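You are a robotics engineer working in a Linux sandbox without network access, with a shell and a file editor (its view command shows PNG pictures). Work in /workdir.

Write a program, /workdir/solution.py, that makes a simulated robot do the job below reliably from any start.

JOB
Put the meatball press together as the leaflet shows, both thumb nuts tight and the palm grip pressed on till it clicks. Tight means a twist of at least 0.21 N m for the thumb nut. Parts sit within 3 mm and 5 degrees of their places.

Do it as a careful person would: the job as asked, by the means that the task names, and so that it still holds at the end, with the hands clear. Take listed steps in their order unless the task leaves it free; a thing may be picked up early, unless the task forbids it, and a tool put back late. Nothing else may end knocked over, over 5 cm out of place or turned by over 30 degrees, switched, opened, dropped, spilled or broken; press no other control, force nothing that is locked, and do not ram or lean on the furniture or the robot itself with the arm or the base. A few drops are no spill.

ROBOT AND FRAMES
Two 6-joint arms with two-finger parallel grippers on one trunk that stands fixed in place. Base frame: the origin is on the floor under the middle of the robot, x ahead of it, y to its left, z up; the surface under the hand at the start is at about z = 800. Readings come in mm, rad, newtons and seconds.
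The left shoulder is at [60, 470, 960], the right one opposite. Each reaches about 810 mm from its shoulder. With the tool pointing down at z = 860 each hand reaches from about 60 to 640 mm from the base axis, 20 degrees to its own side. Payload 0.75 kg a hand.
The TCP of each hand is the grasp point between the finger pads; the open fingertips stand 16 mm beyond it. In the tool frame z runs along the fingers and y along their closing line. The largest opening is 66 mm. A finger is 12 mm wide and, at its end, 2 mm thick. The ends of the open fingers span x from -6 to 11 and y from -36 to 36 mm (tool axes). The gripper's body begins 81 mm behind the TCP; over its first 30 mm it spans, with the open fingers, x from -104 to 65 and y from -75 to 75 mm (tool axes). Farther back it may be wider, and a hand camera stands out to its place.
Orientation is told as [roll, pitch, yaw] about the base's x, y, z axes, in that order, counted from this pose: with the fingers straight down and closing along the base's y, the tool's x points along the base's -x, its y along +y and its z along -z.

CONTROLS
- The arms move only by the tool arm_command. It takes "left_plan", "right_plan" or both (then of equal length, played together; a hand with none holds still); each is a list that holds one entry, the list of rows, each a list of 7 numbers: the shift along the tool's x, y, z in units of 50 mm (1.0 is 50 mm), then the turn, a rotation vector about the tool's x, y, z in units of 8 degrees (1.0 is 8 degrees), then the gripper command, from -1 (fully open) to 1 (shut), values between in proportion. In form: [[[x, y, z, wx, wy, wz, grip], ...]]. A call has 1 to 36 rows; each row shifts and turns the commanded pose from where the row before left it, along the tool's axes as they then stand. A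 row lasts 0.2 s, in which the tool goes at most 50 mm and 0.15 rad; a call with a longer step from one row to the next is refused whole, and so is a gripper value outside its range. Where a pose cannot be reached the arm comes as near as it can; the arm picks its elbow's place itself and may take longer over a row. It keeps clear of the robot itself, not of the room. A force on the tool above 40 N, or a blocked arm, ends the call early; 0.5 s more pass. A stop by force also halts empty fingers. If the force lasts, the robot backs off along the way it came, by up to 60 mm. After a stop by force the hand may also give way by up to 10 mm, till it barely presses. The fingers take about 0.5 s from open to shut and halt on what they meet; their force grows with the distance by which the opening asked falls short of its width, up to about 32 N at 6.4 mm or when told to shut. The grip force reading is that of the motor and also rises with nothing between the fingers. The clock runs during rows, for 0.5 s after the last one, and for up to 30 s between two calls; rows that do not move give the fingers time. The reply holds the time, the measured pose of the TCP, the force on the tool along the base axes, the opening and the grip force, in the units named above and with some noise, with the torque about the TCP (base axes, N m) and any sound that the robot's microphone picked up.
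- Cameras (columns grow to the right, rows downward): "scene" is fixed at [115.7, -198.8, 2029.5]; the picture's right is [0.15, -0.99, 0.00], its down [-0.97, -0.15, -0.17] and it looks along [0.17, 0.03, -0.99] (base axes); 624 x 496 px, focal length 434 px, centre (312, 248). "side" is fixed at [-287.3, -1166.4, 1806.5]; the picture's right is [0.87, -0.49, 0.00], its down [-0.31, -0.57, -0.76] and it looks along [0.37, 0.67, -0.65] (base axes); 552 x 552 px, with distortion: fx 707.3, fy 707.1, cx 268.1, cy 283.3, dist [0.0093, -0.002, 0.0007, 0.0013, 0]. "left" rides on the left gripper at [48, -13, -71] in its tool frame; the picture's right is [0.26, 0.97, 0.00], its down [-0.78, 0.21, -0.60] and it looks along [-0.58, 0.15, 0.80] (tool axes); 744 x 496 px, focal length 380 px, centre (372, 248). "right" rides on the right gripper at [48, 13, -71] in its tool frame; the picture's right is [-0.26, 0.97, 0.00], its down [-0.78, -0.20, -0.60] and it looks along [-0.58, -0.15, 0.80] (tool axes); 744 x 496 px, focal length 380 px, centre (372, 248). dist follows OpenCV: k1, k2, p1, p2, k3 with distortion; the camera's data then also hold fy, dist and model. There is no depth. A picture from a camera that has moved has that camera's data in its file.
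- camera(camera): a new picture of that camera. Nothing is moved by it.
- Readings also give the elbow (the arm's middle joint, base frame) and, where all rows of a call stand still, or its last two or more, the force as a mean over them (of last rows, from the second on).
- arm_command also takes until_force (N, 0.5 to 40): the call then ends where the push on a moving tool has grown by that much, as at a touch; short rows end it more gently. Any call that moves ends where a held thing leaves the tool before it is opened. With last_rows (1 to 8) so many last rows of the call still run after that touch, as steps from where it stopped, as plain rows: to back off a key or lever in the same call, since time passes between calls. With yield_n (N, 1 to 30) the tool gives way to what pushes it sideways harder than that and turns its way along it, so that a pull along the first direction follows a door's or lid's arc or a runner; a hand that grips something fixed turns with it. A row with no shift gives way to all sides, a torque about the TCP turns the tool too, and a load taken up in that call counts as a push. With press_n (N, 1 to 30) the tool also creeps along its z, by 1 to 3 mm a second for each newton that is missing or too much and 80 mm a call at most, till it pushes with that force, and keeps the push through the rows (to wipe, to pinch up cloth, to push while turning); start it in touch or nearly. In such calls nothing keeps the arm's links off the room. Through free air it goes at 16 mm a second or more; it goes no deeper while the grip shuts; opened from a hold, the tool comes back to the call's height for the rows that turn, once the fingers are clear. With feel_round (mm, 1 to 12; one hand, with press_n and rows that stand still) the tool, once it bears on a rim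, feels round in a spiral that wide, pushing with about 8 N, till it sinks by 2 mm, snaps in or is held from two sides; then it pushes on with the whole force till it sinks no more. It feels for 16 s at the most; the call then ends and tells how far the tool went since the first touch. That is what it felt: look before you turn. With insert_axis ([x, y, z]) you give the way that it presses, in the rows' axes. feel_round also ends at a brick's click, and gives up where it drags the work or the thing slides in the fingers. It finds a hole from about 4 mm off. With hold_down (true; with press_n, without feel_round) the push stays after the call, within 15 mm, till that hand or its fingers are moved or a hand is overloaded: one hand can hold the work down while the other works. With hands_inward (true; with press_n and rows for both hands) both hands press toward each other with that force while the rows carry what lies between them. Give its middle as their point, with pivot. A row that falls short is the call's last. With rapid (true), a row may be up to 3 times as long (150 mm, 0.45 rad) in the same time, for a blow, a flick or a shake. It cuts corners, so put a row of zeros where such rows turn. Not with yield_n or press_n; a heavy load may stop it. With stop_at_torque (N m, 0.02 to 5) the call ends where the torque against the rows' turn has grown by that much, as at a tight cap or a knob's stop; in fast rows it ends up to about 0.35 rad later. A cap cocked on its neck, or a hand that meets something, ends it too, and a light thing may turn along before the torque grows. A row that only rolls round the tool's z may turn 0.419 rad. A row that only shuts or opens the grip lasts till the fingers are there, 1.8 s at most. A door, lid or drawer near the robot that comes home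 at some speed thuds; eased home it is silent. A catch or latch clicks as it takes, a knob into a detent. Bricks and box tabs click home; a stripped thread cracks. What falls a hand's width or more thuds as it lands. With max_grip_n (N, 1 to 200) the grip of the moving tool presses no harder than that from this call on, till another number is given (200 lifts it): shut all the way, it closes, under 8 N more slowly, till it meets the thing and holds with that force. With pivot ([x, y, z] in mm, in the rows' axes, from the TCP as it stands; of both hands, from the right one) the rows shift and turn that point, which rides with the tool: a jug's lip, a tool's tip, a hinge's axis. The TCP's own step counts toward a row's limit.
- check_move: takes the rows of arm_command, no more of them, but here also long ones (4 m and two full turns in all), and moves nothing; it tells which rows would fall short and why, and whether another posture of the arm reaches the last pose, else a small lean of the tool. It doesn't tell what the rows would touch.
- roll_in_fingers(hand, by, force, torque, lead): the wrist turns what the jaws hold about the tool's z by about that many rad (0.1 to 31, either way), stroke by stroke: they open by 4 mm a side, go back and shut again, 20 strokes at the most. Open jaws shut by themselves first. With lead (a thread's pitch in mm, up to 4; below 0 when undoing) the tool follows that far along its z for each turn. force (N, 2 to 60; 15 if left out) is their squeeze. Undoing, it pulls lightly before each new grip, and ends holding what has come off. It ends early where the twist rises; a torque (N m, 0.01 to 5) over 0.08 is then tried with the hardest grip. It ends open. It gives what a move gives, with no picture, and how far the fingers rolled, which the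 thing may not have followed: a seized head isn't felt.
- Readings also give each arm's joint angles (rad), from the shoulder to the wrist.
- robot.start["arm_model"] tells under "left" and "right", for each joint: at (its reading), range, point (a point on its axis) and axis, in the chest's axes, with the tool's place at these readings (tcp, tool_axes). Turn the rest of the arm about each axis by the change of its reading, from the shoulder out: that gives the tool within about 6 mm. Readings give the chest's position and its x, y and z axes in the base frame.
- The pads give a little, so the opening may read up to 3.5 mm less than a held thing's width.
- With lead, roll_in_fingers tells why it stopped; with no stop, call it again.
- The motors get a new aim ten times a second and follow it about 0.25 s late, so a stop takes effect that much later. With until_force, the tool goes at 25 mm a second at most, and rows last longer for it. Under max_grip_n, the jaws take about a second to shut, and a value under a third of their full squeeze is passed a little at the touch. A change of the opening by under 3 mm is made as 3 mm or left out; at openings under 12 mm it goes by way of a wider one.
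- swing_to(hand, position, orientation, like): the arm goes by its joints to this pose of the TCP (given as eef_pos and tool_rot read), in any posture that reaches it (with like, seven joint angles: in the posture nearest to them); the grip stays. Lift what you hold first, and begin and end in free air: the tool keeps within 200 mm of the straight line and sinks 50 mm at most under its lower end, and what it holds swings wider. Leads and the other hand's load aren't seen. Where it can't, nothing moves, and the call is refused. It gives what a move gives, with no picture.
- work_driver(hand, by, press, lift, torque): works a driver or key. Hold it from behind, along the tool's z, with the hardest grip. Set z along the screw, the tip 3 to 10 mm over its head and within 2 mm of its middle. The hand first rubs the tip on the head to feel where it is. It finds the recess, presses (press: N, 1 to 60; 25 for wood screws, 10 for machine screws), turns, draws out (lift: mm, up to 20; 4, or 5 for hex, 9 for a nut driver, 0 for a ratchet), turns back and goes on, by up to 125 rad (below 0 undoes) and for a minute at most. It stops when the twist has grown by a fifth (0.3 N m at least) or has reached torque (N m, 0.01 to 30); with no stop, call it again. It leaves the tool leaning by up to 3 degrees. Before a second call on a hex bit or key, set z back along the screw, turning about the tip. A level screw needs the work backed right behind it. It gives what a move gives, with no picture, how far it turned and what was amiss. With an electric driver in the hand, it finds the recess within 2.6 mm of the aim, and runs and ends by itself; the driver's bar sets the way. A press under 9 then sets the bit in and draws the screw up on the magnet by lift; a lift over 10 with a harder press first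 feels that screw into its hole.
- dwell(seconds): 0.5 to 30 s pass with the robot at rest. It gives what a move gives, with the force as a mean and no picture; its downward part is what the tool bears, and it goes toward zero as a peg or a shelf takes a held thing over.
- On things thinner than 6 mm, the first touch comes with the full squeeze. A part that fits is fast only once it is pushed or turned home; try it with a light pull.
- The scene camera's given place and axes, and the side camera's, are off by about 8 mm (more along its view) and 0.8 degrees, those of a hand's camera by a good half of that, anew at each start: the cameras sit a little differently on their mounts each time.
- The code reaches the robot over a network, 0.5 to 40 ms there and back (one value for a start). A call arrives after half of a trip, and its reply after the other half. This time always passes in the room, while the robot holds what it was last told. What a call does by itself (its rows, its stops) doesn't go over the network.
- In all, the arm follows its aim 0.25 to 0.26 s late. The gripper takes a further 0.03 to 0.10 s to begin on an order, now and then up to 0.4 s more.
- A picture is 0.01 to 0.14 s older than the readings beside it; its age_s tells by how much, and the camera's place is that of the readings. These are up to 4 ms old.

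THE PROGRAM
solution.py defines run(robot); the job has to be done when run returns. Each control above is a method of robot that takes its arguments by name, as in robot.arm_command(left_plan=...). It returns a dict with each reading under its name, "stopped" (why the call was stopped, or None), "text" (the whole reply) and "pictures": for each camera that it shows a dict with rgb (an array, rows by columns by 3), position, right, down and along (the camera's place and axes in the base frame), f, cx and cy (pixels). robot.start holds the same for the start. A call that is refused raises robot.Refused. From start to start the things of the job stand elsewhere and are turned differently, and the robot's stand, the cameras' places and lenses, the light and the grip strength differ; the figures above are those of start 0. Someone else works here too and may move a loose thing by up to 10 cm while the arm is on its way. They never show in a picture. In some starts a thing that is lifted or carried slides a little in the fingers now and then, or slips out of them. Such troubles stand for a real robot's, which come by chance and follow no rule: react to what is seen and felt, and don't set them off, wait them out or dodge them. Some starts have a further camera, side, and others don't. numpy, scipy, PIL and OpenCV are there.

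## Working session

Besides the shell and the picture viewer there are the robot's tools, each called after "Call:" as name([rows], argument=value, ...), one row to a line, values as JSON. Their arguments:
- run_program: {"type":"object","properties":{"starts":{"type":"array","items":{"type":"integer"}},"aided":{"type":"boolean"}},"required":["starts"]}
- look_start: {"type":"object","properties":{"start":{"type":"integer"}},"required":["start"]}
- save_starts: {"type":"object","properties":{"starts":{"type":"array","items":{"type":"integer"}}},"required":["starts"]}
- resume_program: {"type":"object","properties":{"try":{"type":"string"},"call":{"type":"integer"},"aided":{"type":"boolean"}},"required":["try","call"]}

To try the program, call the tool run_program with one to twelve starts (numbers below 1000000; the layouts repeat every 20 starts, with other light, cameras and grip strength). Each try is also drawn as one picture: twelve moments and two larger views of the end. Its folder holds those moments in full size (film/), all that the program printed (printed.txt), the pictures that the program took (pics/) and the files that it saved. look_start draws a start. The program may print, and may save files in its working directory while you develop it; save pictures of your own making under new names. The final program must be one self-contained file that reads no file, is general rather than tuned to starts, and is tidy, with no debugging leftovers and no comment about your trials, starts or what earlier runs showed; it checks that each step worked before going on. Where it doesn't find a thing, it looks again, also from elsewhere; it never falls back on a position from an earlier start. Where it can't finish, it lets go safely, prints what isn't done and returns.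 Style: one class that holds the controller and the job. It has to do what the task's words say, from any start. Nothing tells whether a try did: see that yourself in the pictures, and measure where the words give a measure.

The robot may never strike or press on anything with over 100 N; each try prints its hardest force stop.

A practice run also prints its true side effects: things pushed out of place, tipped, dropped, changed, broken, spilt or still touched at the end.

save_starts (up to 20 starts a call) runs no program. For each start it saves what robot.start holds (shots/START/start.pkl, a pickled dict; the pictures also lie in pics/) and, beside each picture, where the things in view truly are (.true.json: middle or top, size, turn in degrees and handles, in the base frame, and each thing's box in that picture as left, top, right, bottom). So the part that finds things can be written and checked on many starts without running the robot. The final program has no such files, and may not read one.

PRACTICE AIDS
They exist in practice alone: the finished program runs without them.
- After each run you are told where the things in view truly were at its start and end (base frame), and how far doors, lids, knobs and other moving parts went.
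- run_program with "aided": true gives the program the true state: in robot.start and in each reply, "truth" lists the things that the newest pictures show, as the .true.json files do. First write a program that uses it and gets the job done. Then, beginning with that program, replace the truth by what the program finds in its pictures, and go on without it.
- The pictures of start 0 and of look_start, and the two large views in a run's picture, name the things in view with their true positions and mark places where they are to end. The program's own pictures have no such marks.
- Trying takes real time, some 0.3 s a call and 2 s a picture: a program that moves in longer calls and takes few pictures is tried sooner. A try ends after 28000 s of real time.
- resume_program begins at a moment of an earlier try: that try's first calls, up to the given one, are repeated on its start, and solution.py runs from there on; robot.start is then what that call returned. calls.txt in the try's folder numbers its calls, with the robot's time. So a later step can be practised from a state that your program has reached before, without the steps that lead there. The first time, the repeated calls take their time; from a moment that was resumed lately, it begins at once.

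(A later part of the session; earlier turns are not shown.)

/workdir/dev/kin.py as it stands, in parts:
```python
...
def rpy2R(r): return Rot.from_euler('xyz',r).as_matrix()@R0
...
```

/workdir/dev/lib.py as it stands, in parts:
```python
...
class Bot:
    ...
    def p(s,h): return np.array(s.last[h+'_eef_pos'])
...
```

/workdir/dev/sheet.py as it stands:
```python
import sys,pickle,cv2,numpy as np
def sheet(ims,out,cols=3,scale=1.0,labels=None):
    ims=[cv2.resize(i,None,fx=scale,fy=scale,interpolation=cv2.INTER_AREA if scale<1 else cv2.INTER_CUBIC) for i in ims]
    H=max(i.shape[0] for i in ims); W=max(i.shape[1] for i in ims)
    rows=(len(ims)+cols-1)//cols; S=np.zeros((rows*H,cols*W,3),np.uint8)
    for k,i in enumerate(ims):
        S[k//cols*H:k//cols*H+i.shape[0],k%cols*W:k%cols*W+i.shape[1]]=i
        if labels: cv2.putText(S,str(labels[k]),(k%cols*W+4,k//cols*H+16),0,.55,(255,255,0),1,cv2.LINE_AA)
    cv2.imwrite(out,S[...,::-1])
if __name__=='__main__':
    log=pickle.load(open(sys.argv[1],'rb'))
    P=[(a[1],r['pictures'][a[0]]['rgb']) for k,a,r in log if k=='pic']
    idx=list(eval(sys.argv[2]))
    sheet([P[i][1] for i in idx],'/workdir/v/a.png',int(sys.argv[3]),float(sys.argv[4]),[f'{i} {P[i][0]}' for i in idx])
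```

View /workdir/v/a.png

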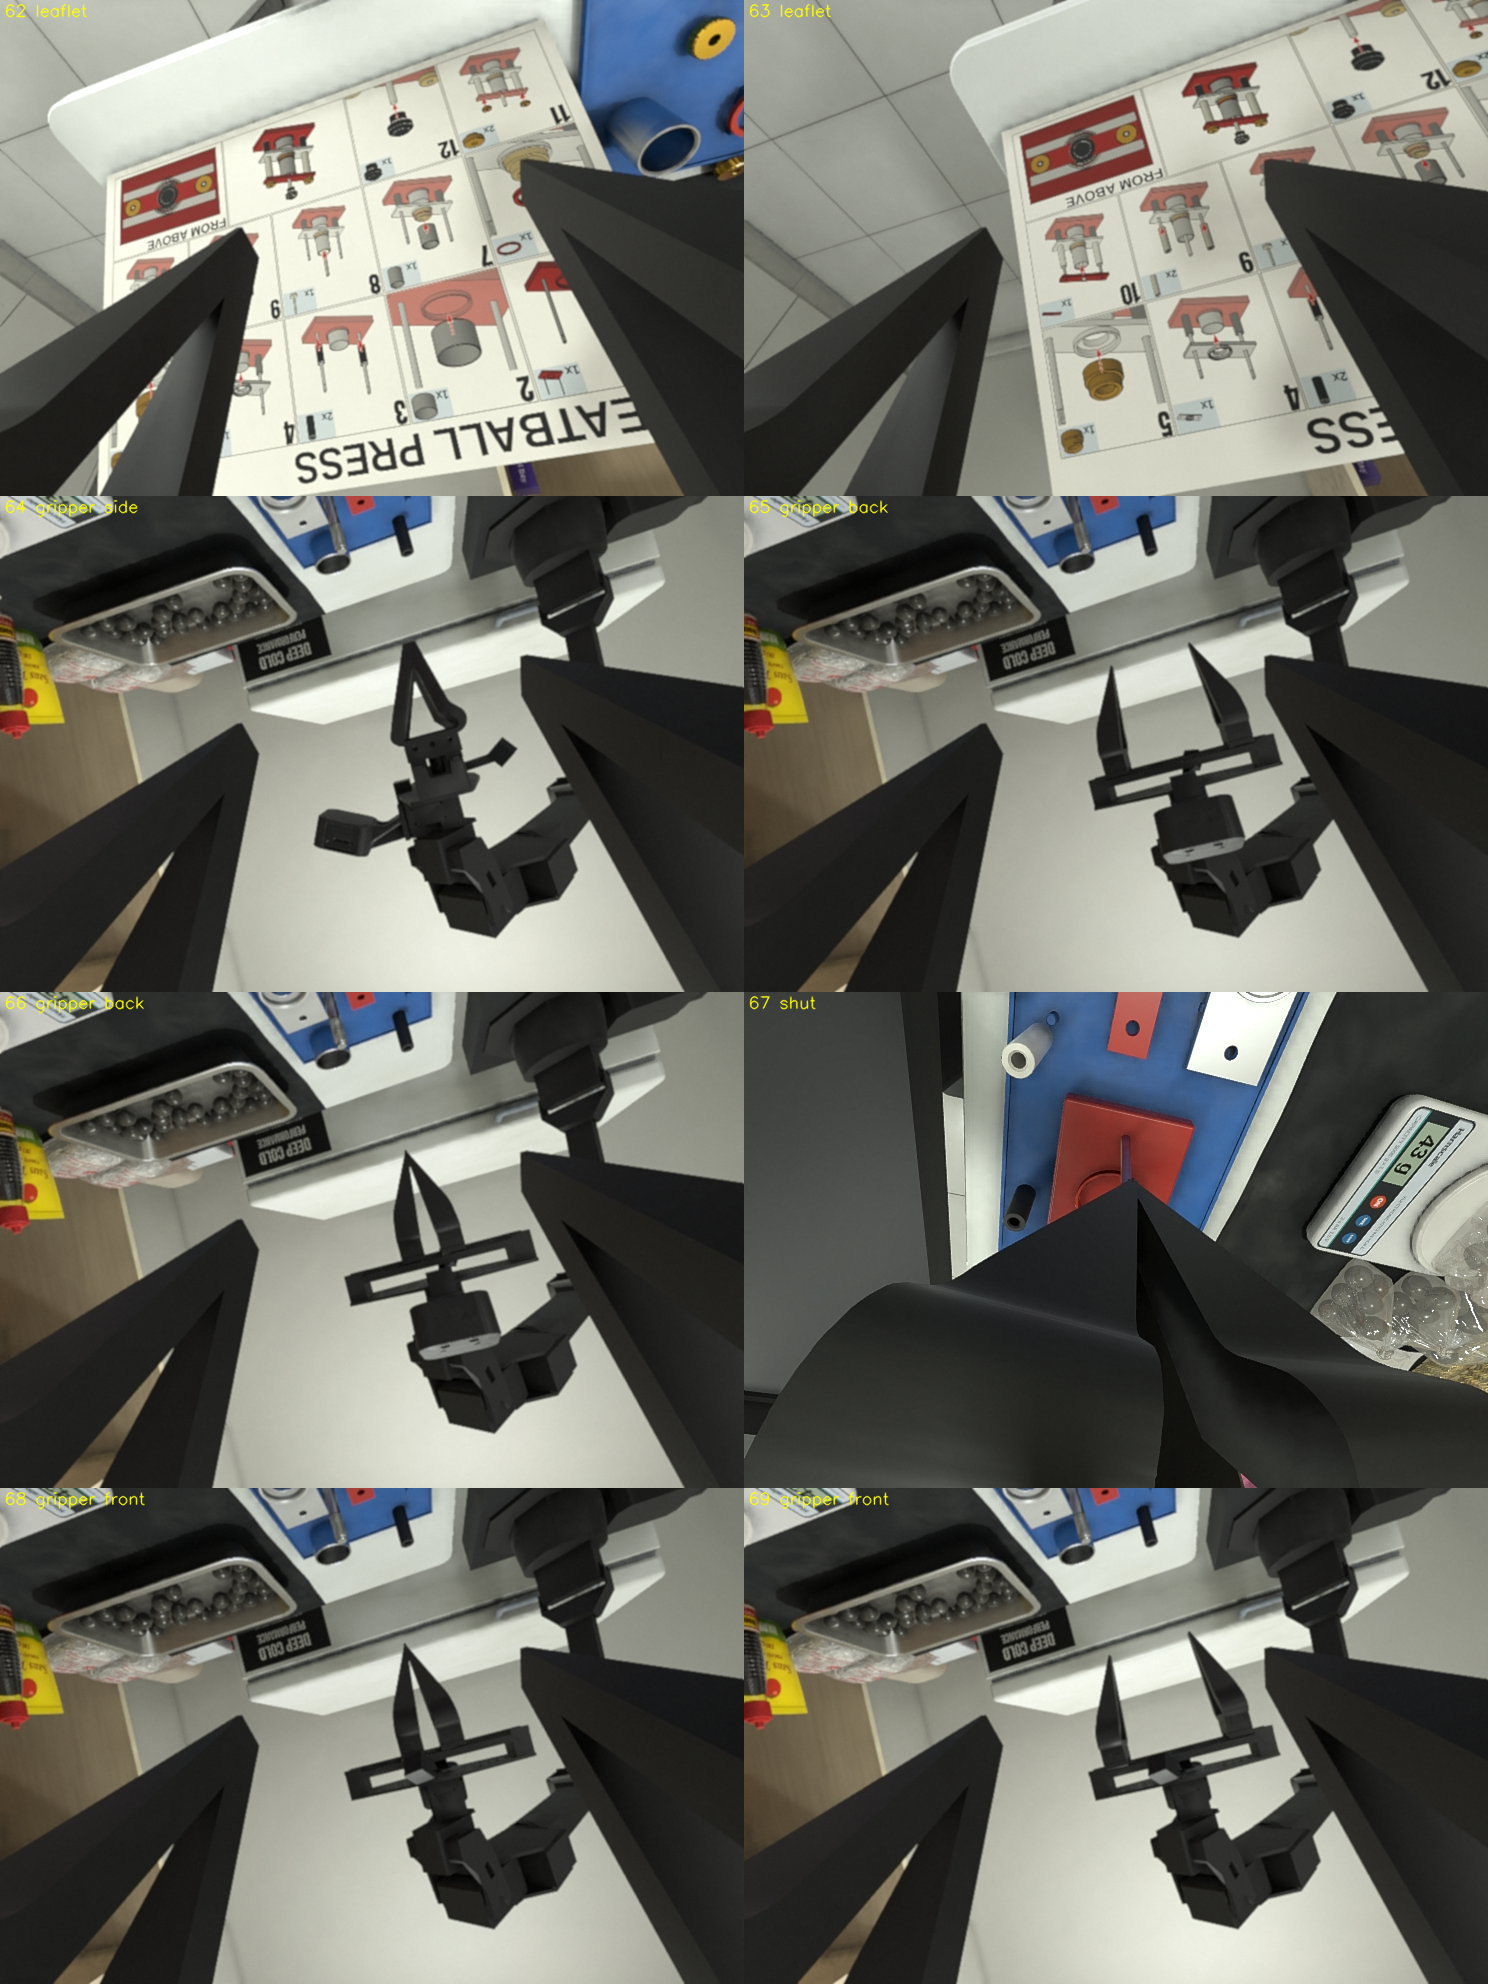

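```bash
cd /workdir; python3 - <<'EOF'
import sys; sys.path.insert(0,'dev')
from sheet import *
log=pickle.load(open('runs/005_start8/log.pkl','rb'))
P=[r['pictures'][a[0]]['rgb'] for k,a,r in log if k=='pic']
sheet([P[62][::-1,::-1][20:480,100:660],P[63][::-1,::-1][20:480,60:500]],'v/a.png',2,1.8)
sheet([P[64][130:460,290:620][::-1,::-1],P[65][130:460,290:620][::-1,::-1]],'v/b.png',2,2.6)
EOF
```

```text
(no output)
```

View /workdir/v/a.png

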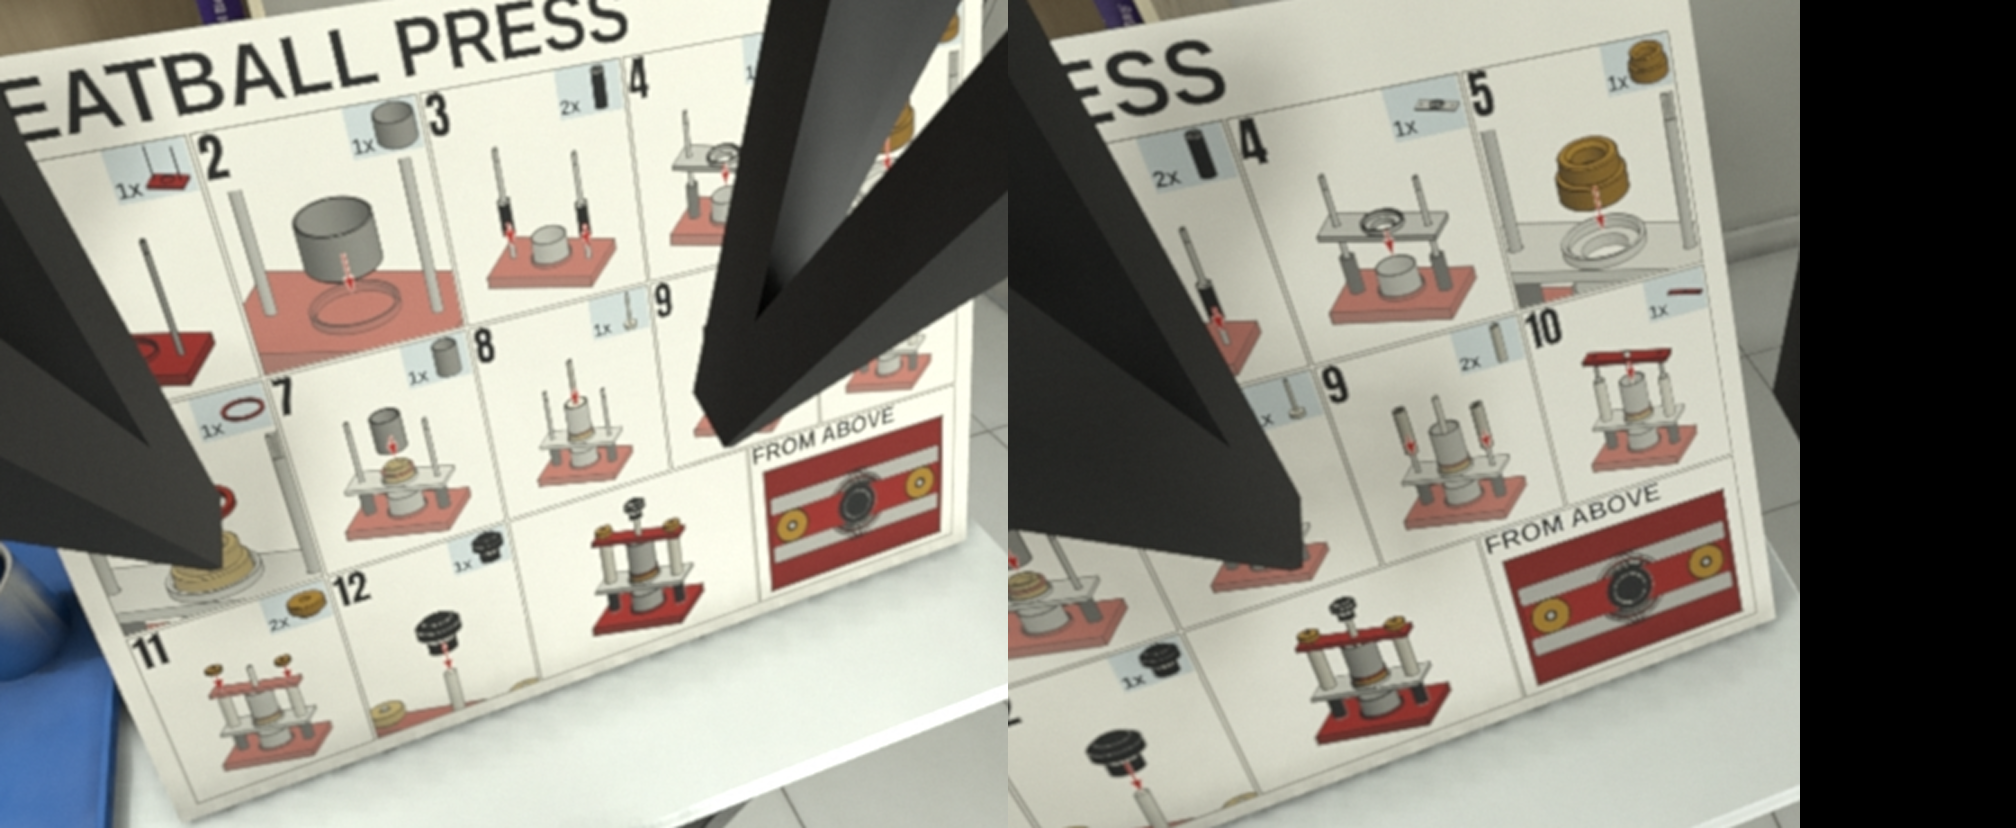

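View /workdir/v/b.png

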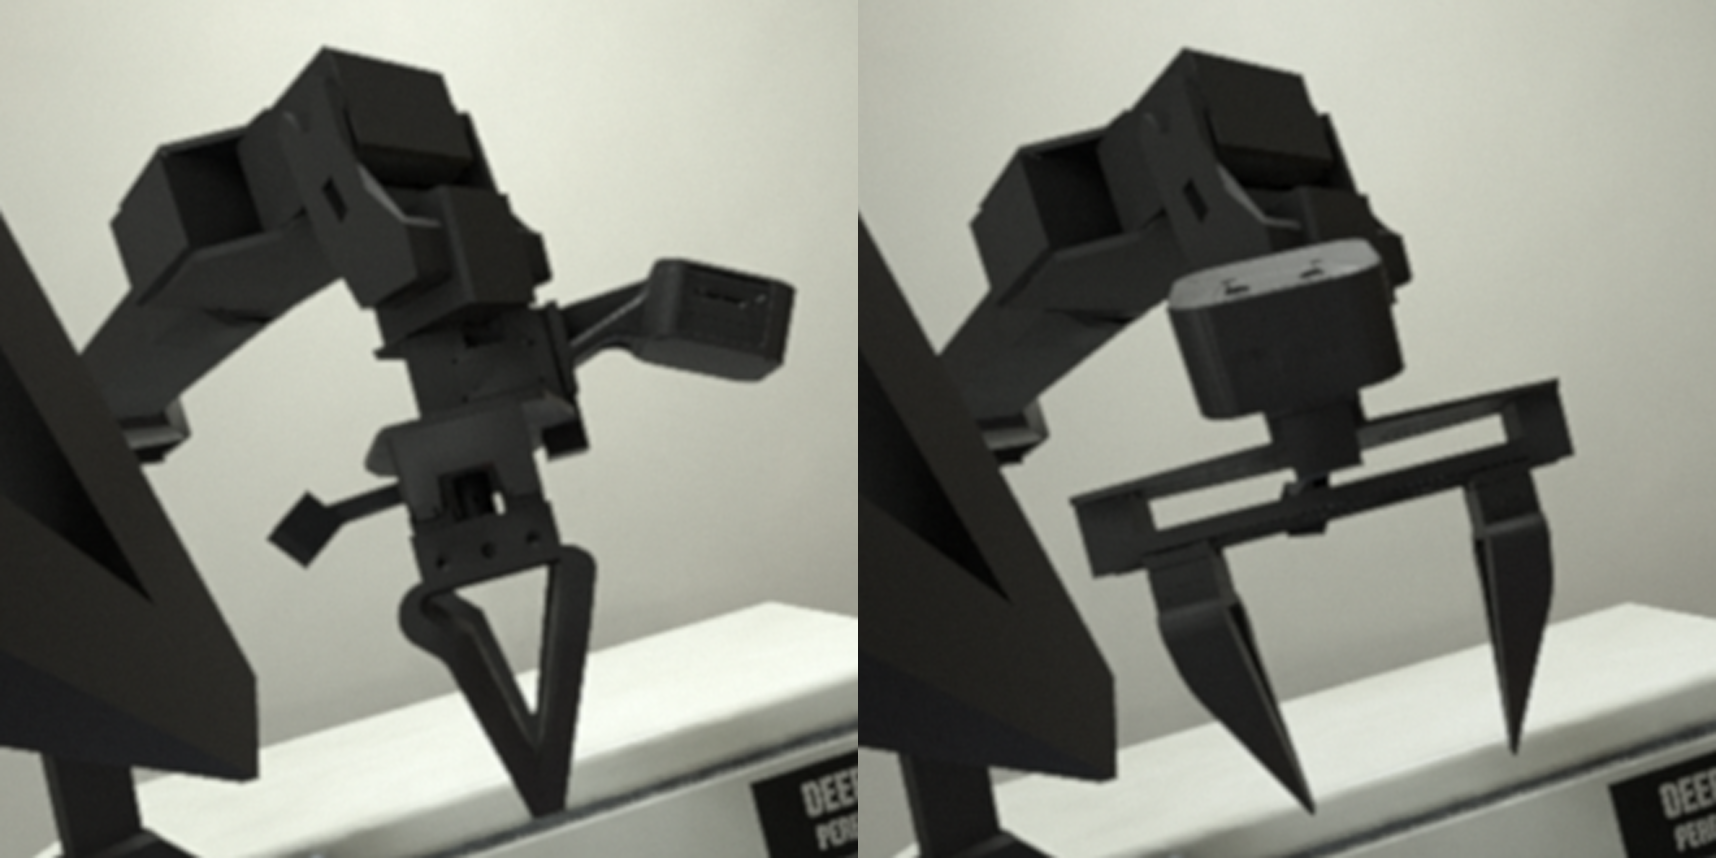

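```bash
cd /workdir; python3 dev/sheet.py runs/005_start8/log.pkl 'list(range(2,12))+list(range(32,42))' 4 0.6
```

```text
(no output)
```

View /workdir/v/a.png

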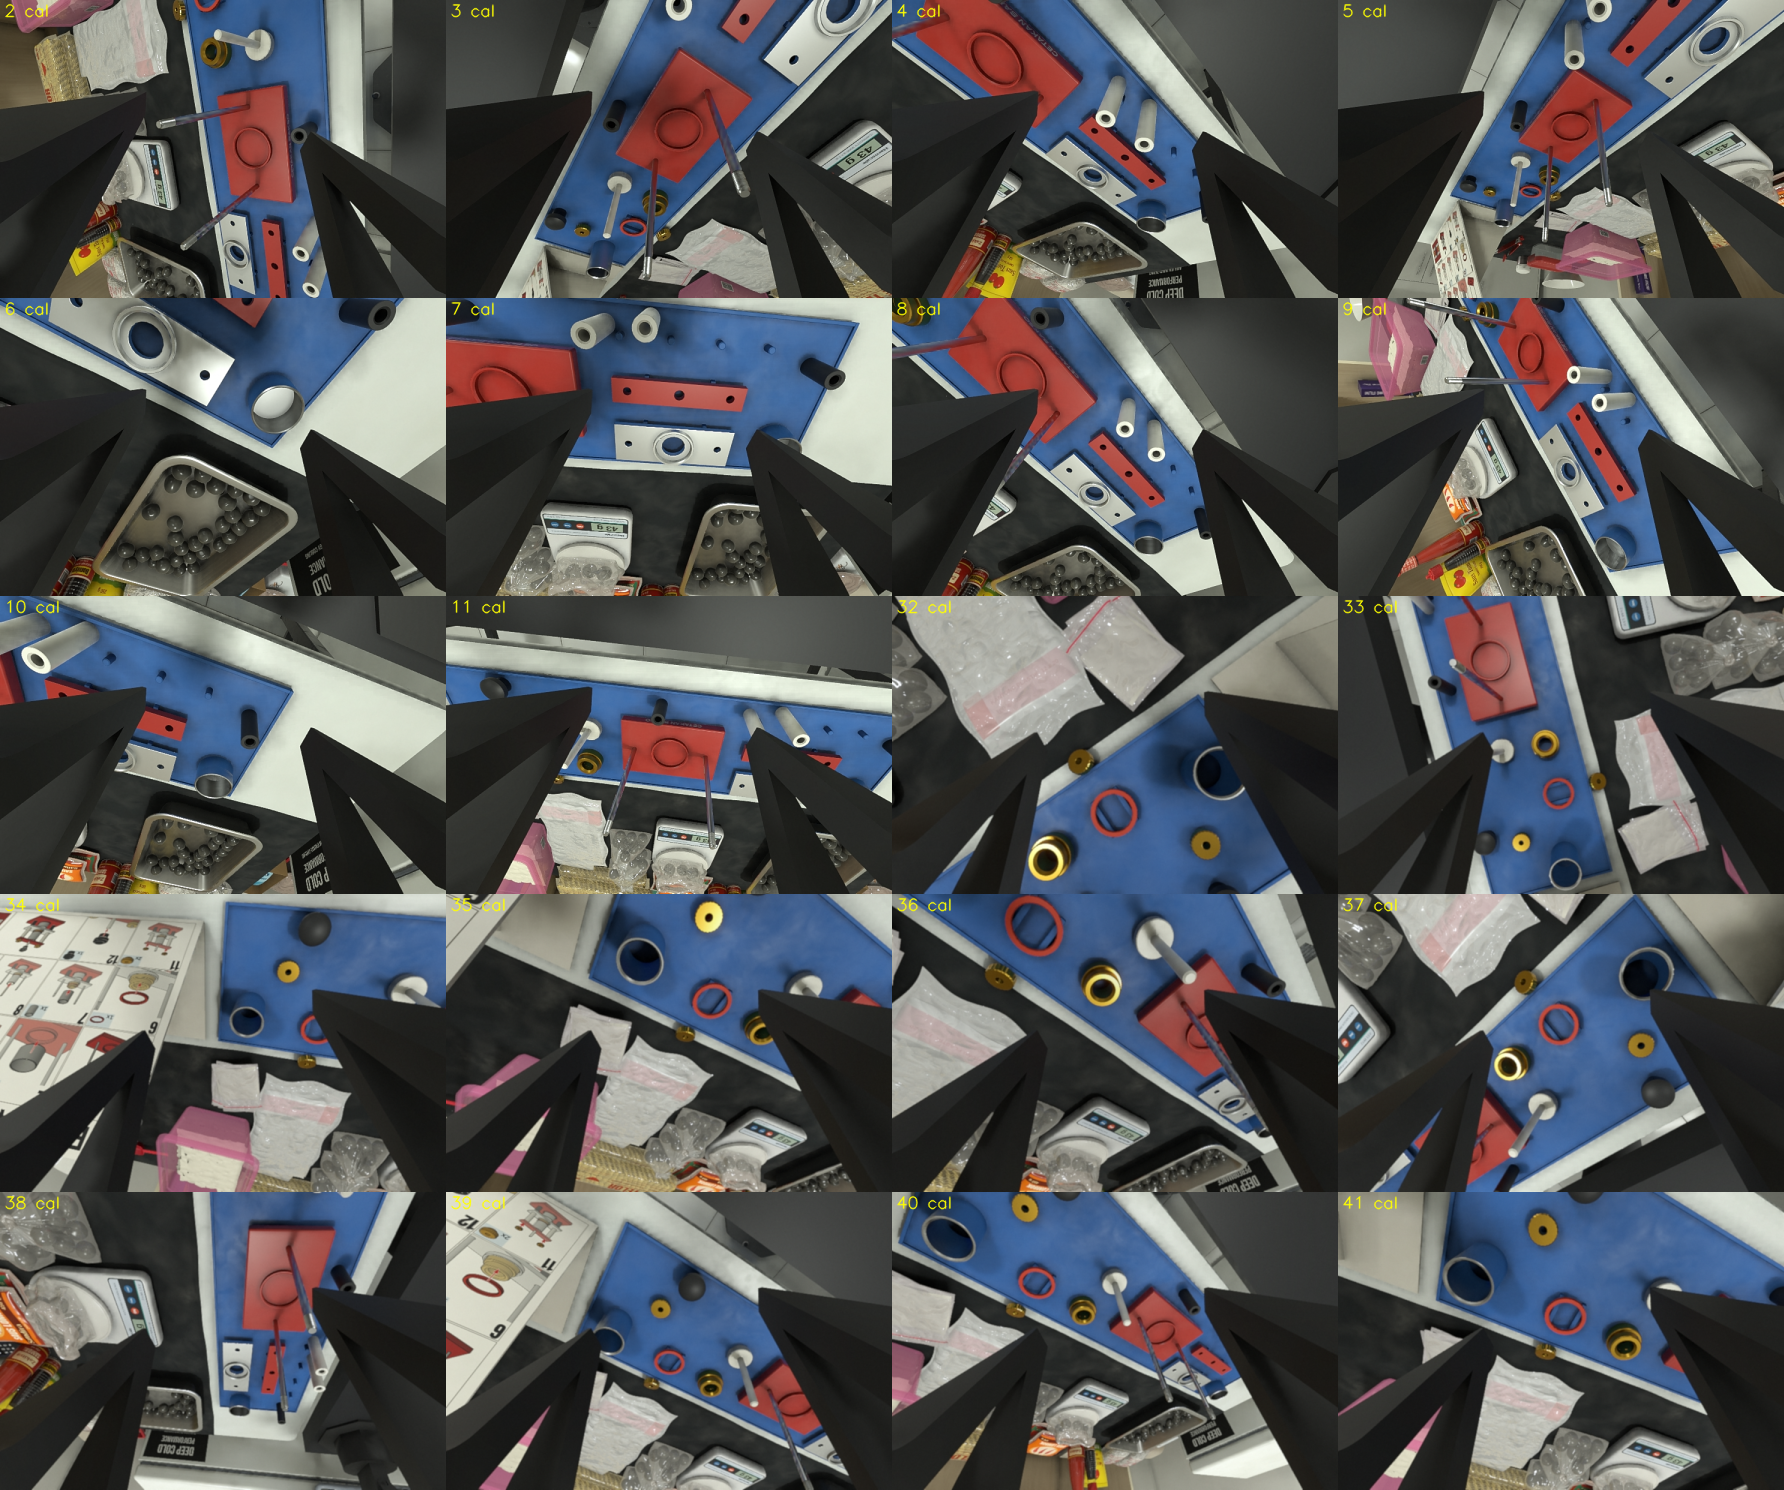

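```bash
cd /workdir; cat > dev/ov.py <<'EOF'
from lib import *
import cv2
from sheet import sheet
def camof(p):
    R=Rot.from_matrix(np.c_[p['right'],p['down'],p['along']]).as_matrix(); return np.array(p['position'],float),R
def proj(X,c,R,f=379.6,cx=372,cy=248):
    x=(X-c)@R; return np.c_[x[:,0]/x[:,2]*f+cx-.5,x[:,1]/x[:,2]*f+cy-.5],x[:,2]
def seg(a,b,n=30): return np.linspace(a,b,n)
def rect(cx,cy,sx,sy,z): 
    c=[[cx+i*sx/2,cy+j*sy/2,z] for i,j in ((1,1),(1,-1),(-1,-1),(-1,1),(1,1))]
    return np.vstack([seg(a,b) for a,b in zip(c,c[1:])])
def circ(cx,cy,r,z,n=40):
    t=np.linspace(0,2*np.pi,n); return np.c_[cx+r*np.cos(t),cy+r*np.sin(t),np.full(n,z)]
def draw(im,curves,c,R,s=1,col=(0,255,0)):
    im=cv2.resize(im,None,fx=s,fy=s,interpolation=cv2.INTER_CUBIC) if s!=1 else im.copy()
    for X in curves:
        u,z=proj(X,c,R); u=(u+.5)*s-.5
        for a,b,k,l in zip(u,u[1:],z,z[1:]):
            if k>20 and l>20: cv2.line(im,tuple((a*16).astype(int)),tuple((b*16).astype(int)),col,1,cv2.LINE_AA,4)
    return im
if __name__=='__main__':
    log=pickle.load(open('../runs/005_start8/log.pkl','rb'))
    P=[r['pictures'][a[0]] for k,a,r in log if k=='pic']
    M=[rect(348,12,110,170,823),rect(348,12,210,780,811),rect(334,217,30,160,827),rect(410,217,58,160,826),circ(398,-223,25,822),seg([348,72,823],[348,72,996]),seg([348,-48,823],[348,-48,996])]
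    sheet([draw(P[i]['rgb'],M,*camof(P[i])) for i in (2,3,7,11,33,38)],'../v/a.png',2)
EOF
cd dev; python3 ov.py
```

```text
(no output)
```

View /workdir/v/a.png

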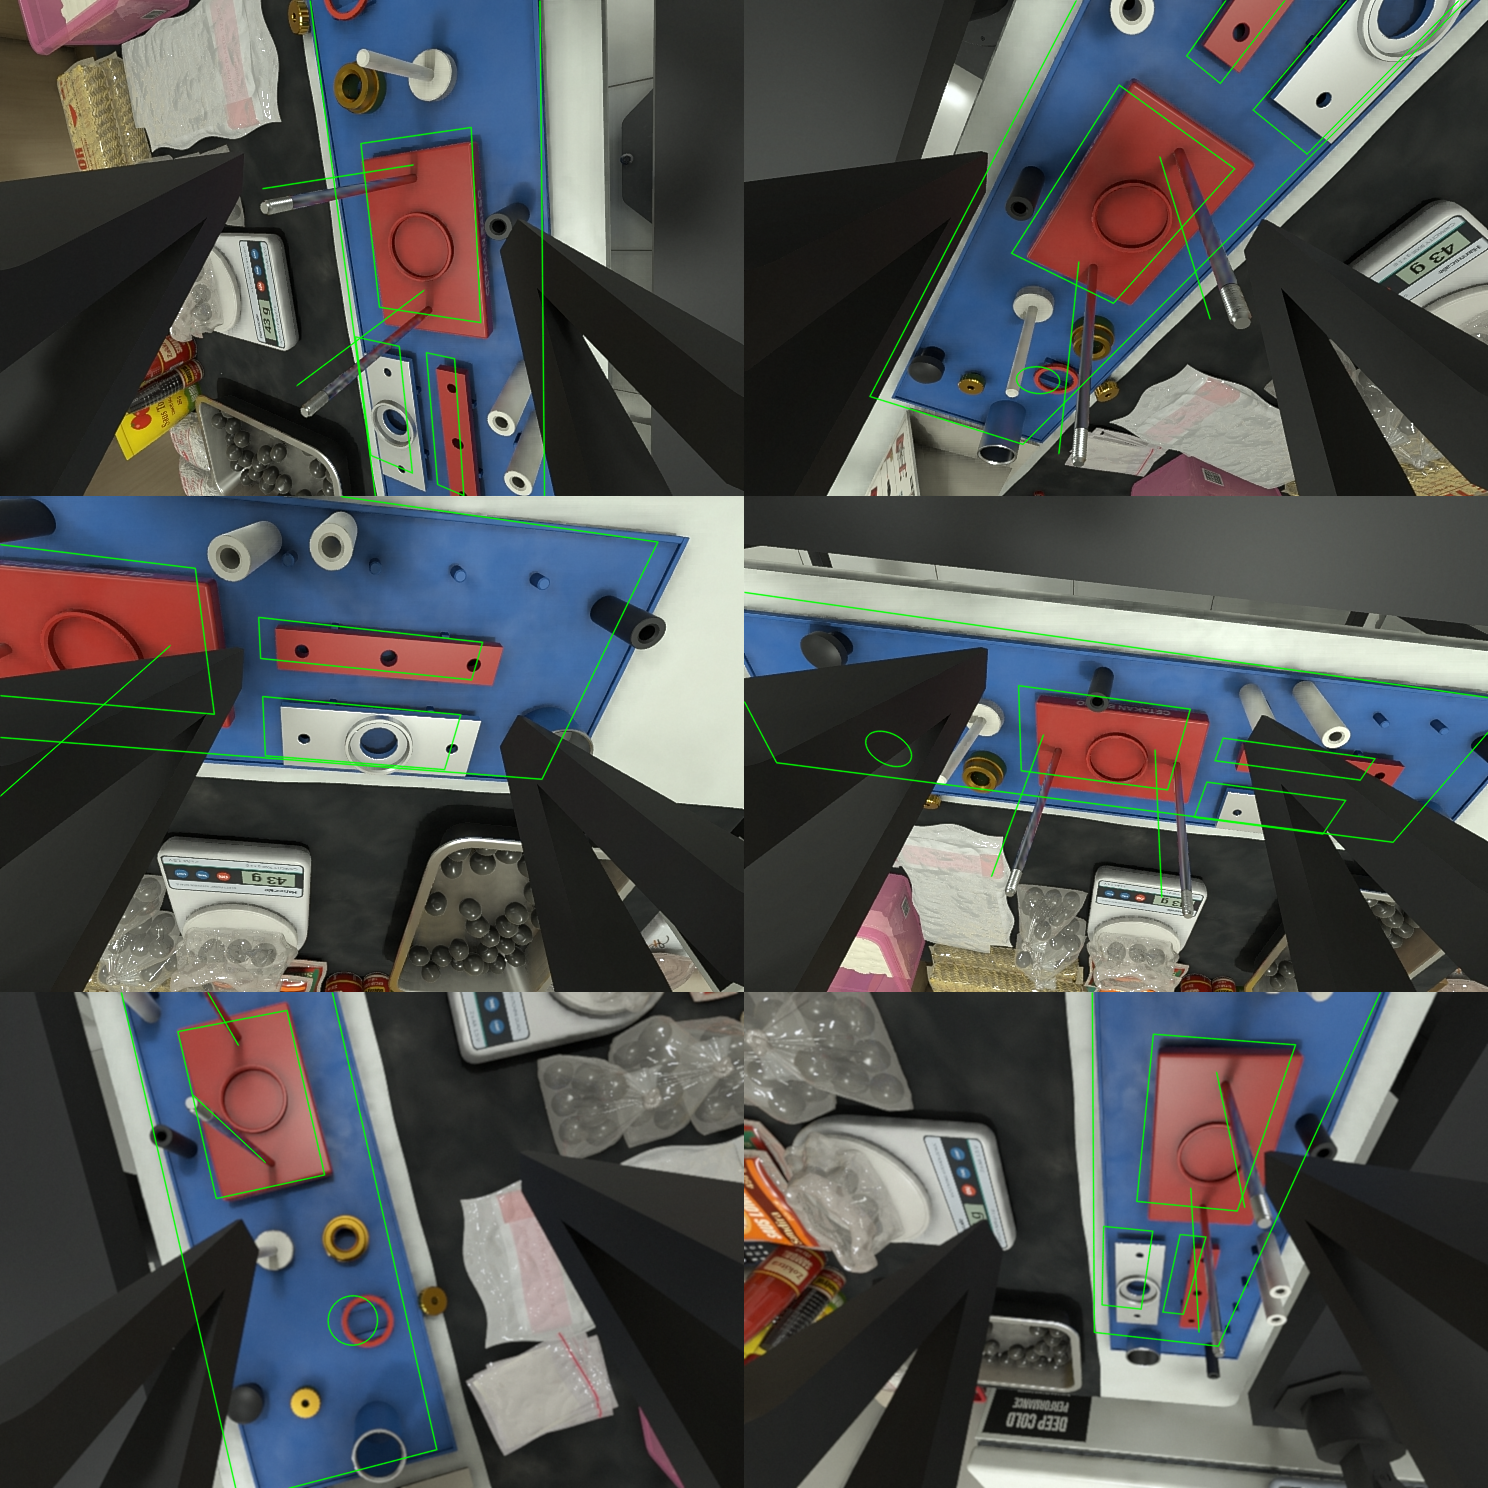

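```bash
cd /workdir; python3 - <<'EOF'
import sys; sys.path.insert(0,'dev')
from ov import *
np.set_printoptions(precision=2,suppress=True,linewidth=200)
for s in range(0,20,2):
    d=pickle.load(open(f'shots/{s}/start.pkl','rb'))
    for h in SH:
        c,R=camof(d['pictures'][h]); Rt=rpy2R(d[h+'_tool_rot']); 
        print(s,h,Rt.T@(c-d[h+'_eef_pos']),(Rt.T@R).T.ravel()*100)
log=pickle.load(open('runs/005_start8/log.pkl','rb'))
P=[r['pictures'][a[0]]['rgb'] for k,a,r in log if k=='pic']
sheet([P[3][40:340,260:560],P[6][0:300,100:400],P[36][0:300,180:480],P[32][196:496,180:480],P[7][0:300,200:500],P[34][0:300,330:630]],'v/a.png',3,2.2)
EOF
```

```text
0 left [ 47.89 -13.79 -71.72] [ 25.78  96.62   0.05 -77.61  20.74 -59.55 -57.54  15.31  80.34]
0 right [ 48.87  12.65 -71.05] [-25.5   96.69   0.18 -77.64 -20.37 -59.64 -57.63 -15.35  80.27]
2 left [ 48.19 -13.73 -71.54] [ 25.64  96.66  -0.07 -77.58  20.53 -59.66 -57.65  15.35  80.26]
2 right [ 48.6   12.89 -71.23] [-25.56  96.68   0.05 -77.57 -20.47 -59.7  -57.71 -15.3   80.22]
4 left [ 47.49 -12.3  -71.57] [ 25.61  96.67   0.09 -77.61  20.62 -59.59 -57.62  15.19  80.31]
4 right [ 47.4   12.11 -70.98] [-25.43  96.71   0.16 -77.68 -20.33 -59.6  -57.61 -15.28  80.3 ]
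6 left [ 47.65 -12.29 -71.49] [ 25.52  96.69  -0.12 -77.67  20.43 -59.58 -57.58  15.3   80.32]
6 right [ 47.06  12.29 -71.11] [-25.55  96.68  -0.03 -77.74 -20.57 -59.45 -57.48 -15.17  80.41]
8 left [ 48.27 -12.28 -71.19] [ 25.5   96.69   0.02 -77.48  20.44 -59.83 -57.86  15.25  80.13]
8 right [ 47.71  13.11 -70.85] [-25.6   96.67  -0.12 -77.41 -20.58 -59.86 -57.89 -15.23  80.1 ]
10 left [ 48.22 -11.84 -71.32] [ 25.52  96.69   0.05 -77.66  20.53 -59.56 -57.6   15.16  80.33]
10 right [ 47.14  12.74 -71.02] [-25.57  96.68   0.08 -77.66 -20.49 -59.57 -57.57 -15.3   80.32]
12 left [ 48.51 -13.15 -71.06] [ 25.83  96.61   0.13 -77.43  20.78 -59.77 -57.77  15.34  80.17]
12 right [ 48.57  13.19 -70.83] [-25.38  96.72   0.   -77.51 -20.34 -59.82 -57.86 -15.19  80.13]
14 left [ 48.39 -13.41 -71.47] [ 25.65  96.65  -0.05 -77.7   20.59 -59.49 -57.49  15.3   80.38]
14 right [ 48.78  13.1  -70.75] [-25.68  96.65   0.02 -77.65 -20.63 -59.54 -57.54 -15.3   80.35]
16 left [ 47.8  -12.1  -71.15] [ 25.49  96.7    0.   -77.56  20.45 -59.72 -57.75  15.22  80.21]
16 right [ 47.55  12.8  -70.81] [-25.66  96.65   0.04 -77.53 -20.56 -59.73 -57.72 -15.35  80.2 ]
18 left [ 47.32 -12.65 -71.49] [ 25.49  96.7   -0.09 -77.61  20.41 -59.66 -57.67  15.28  80.25]
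18 right [ 47.75  12.22 -71.15] [-25.62  96.66  -0.   -77.59 -20.57 -59.63 -57.64 -15.27  80.27]
```

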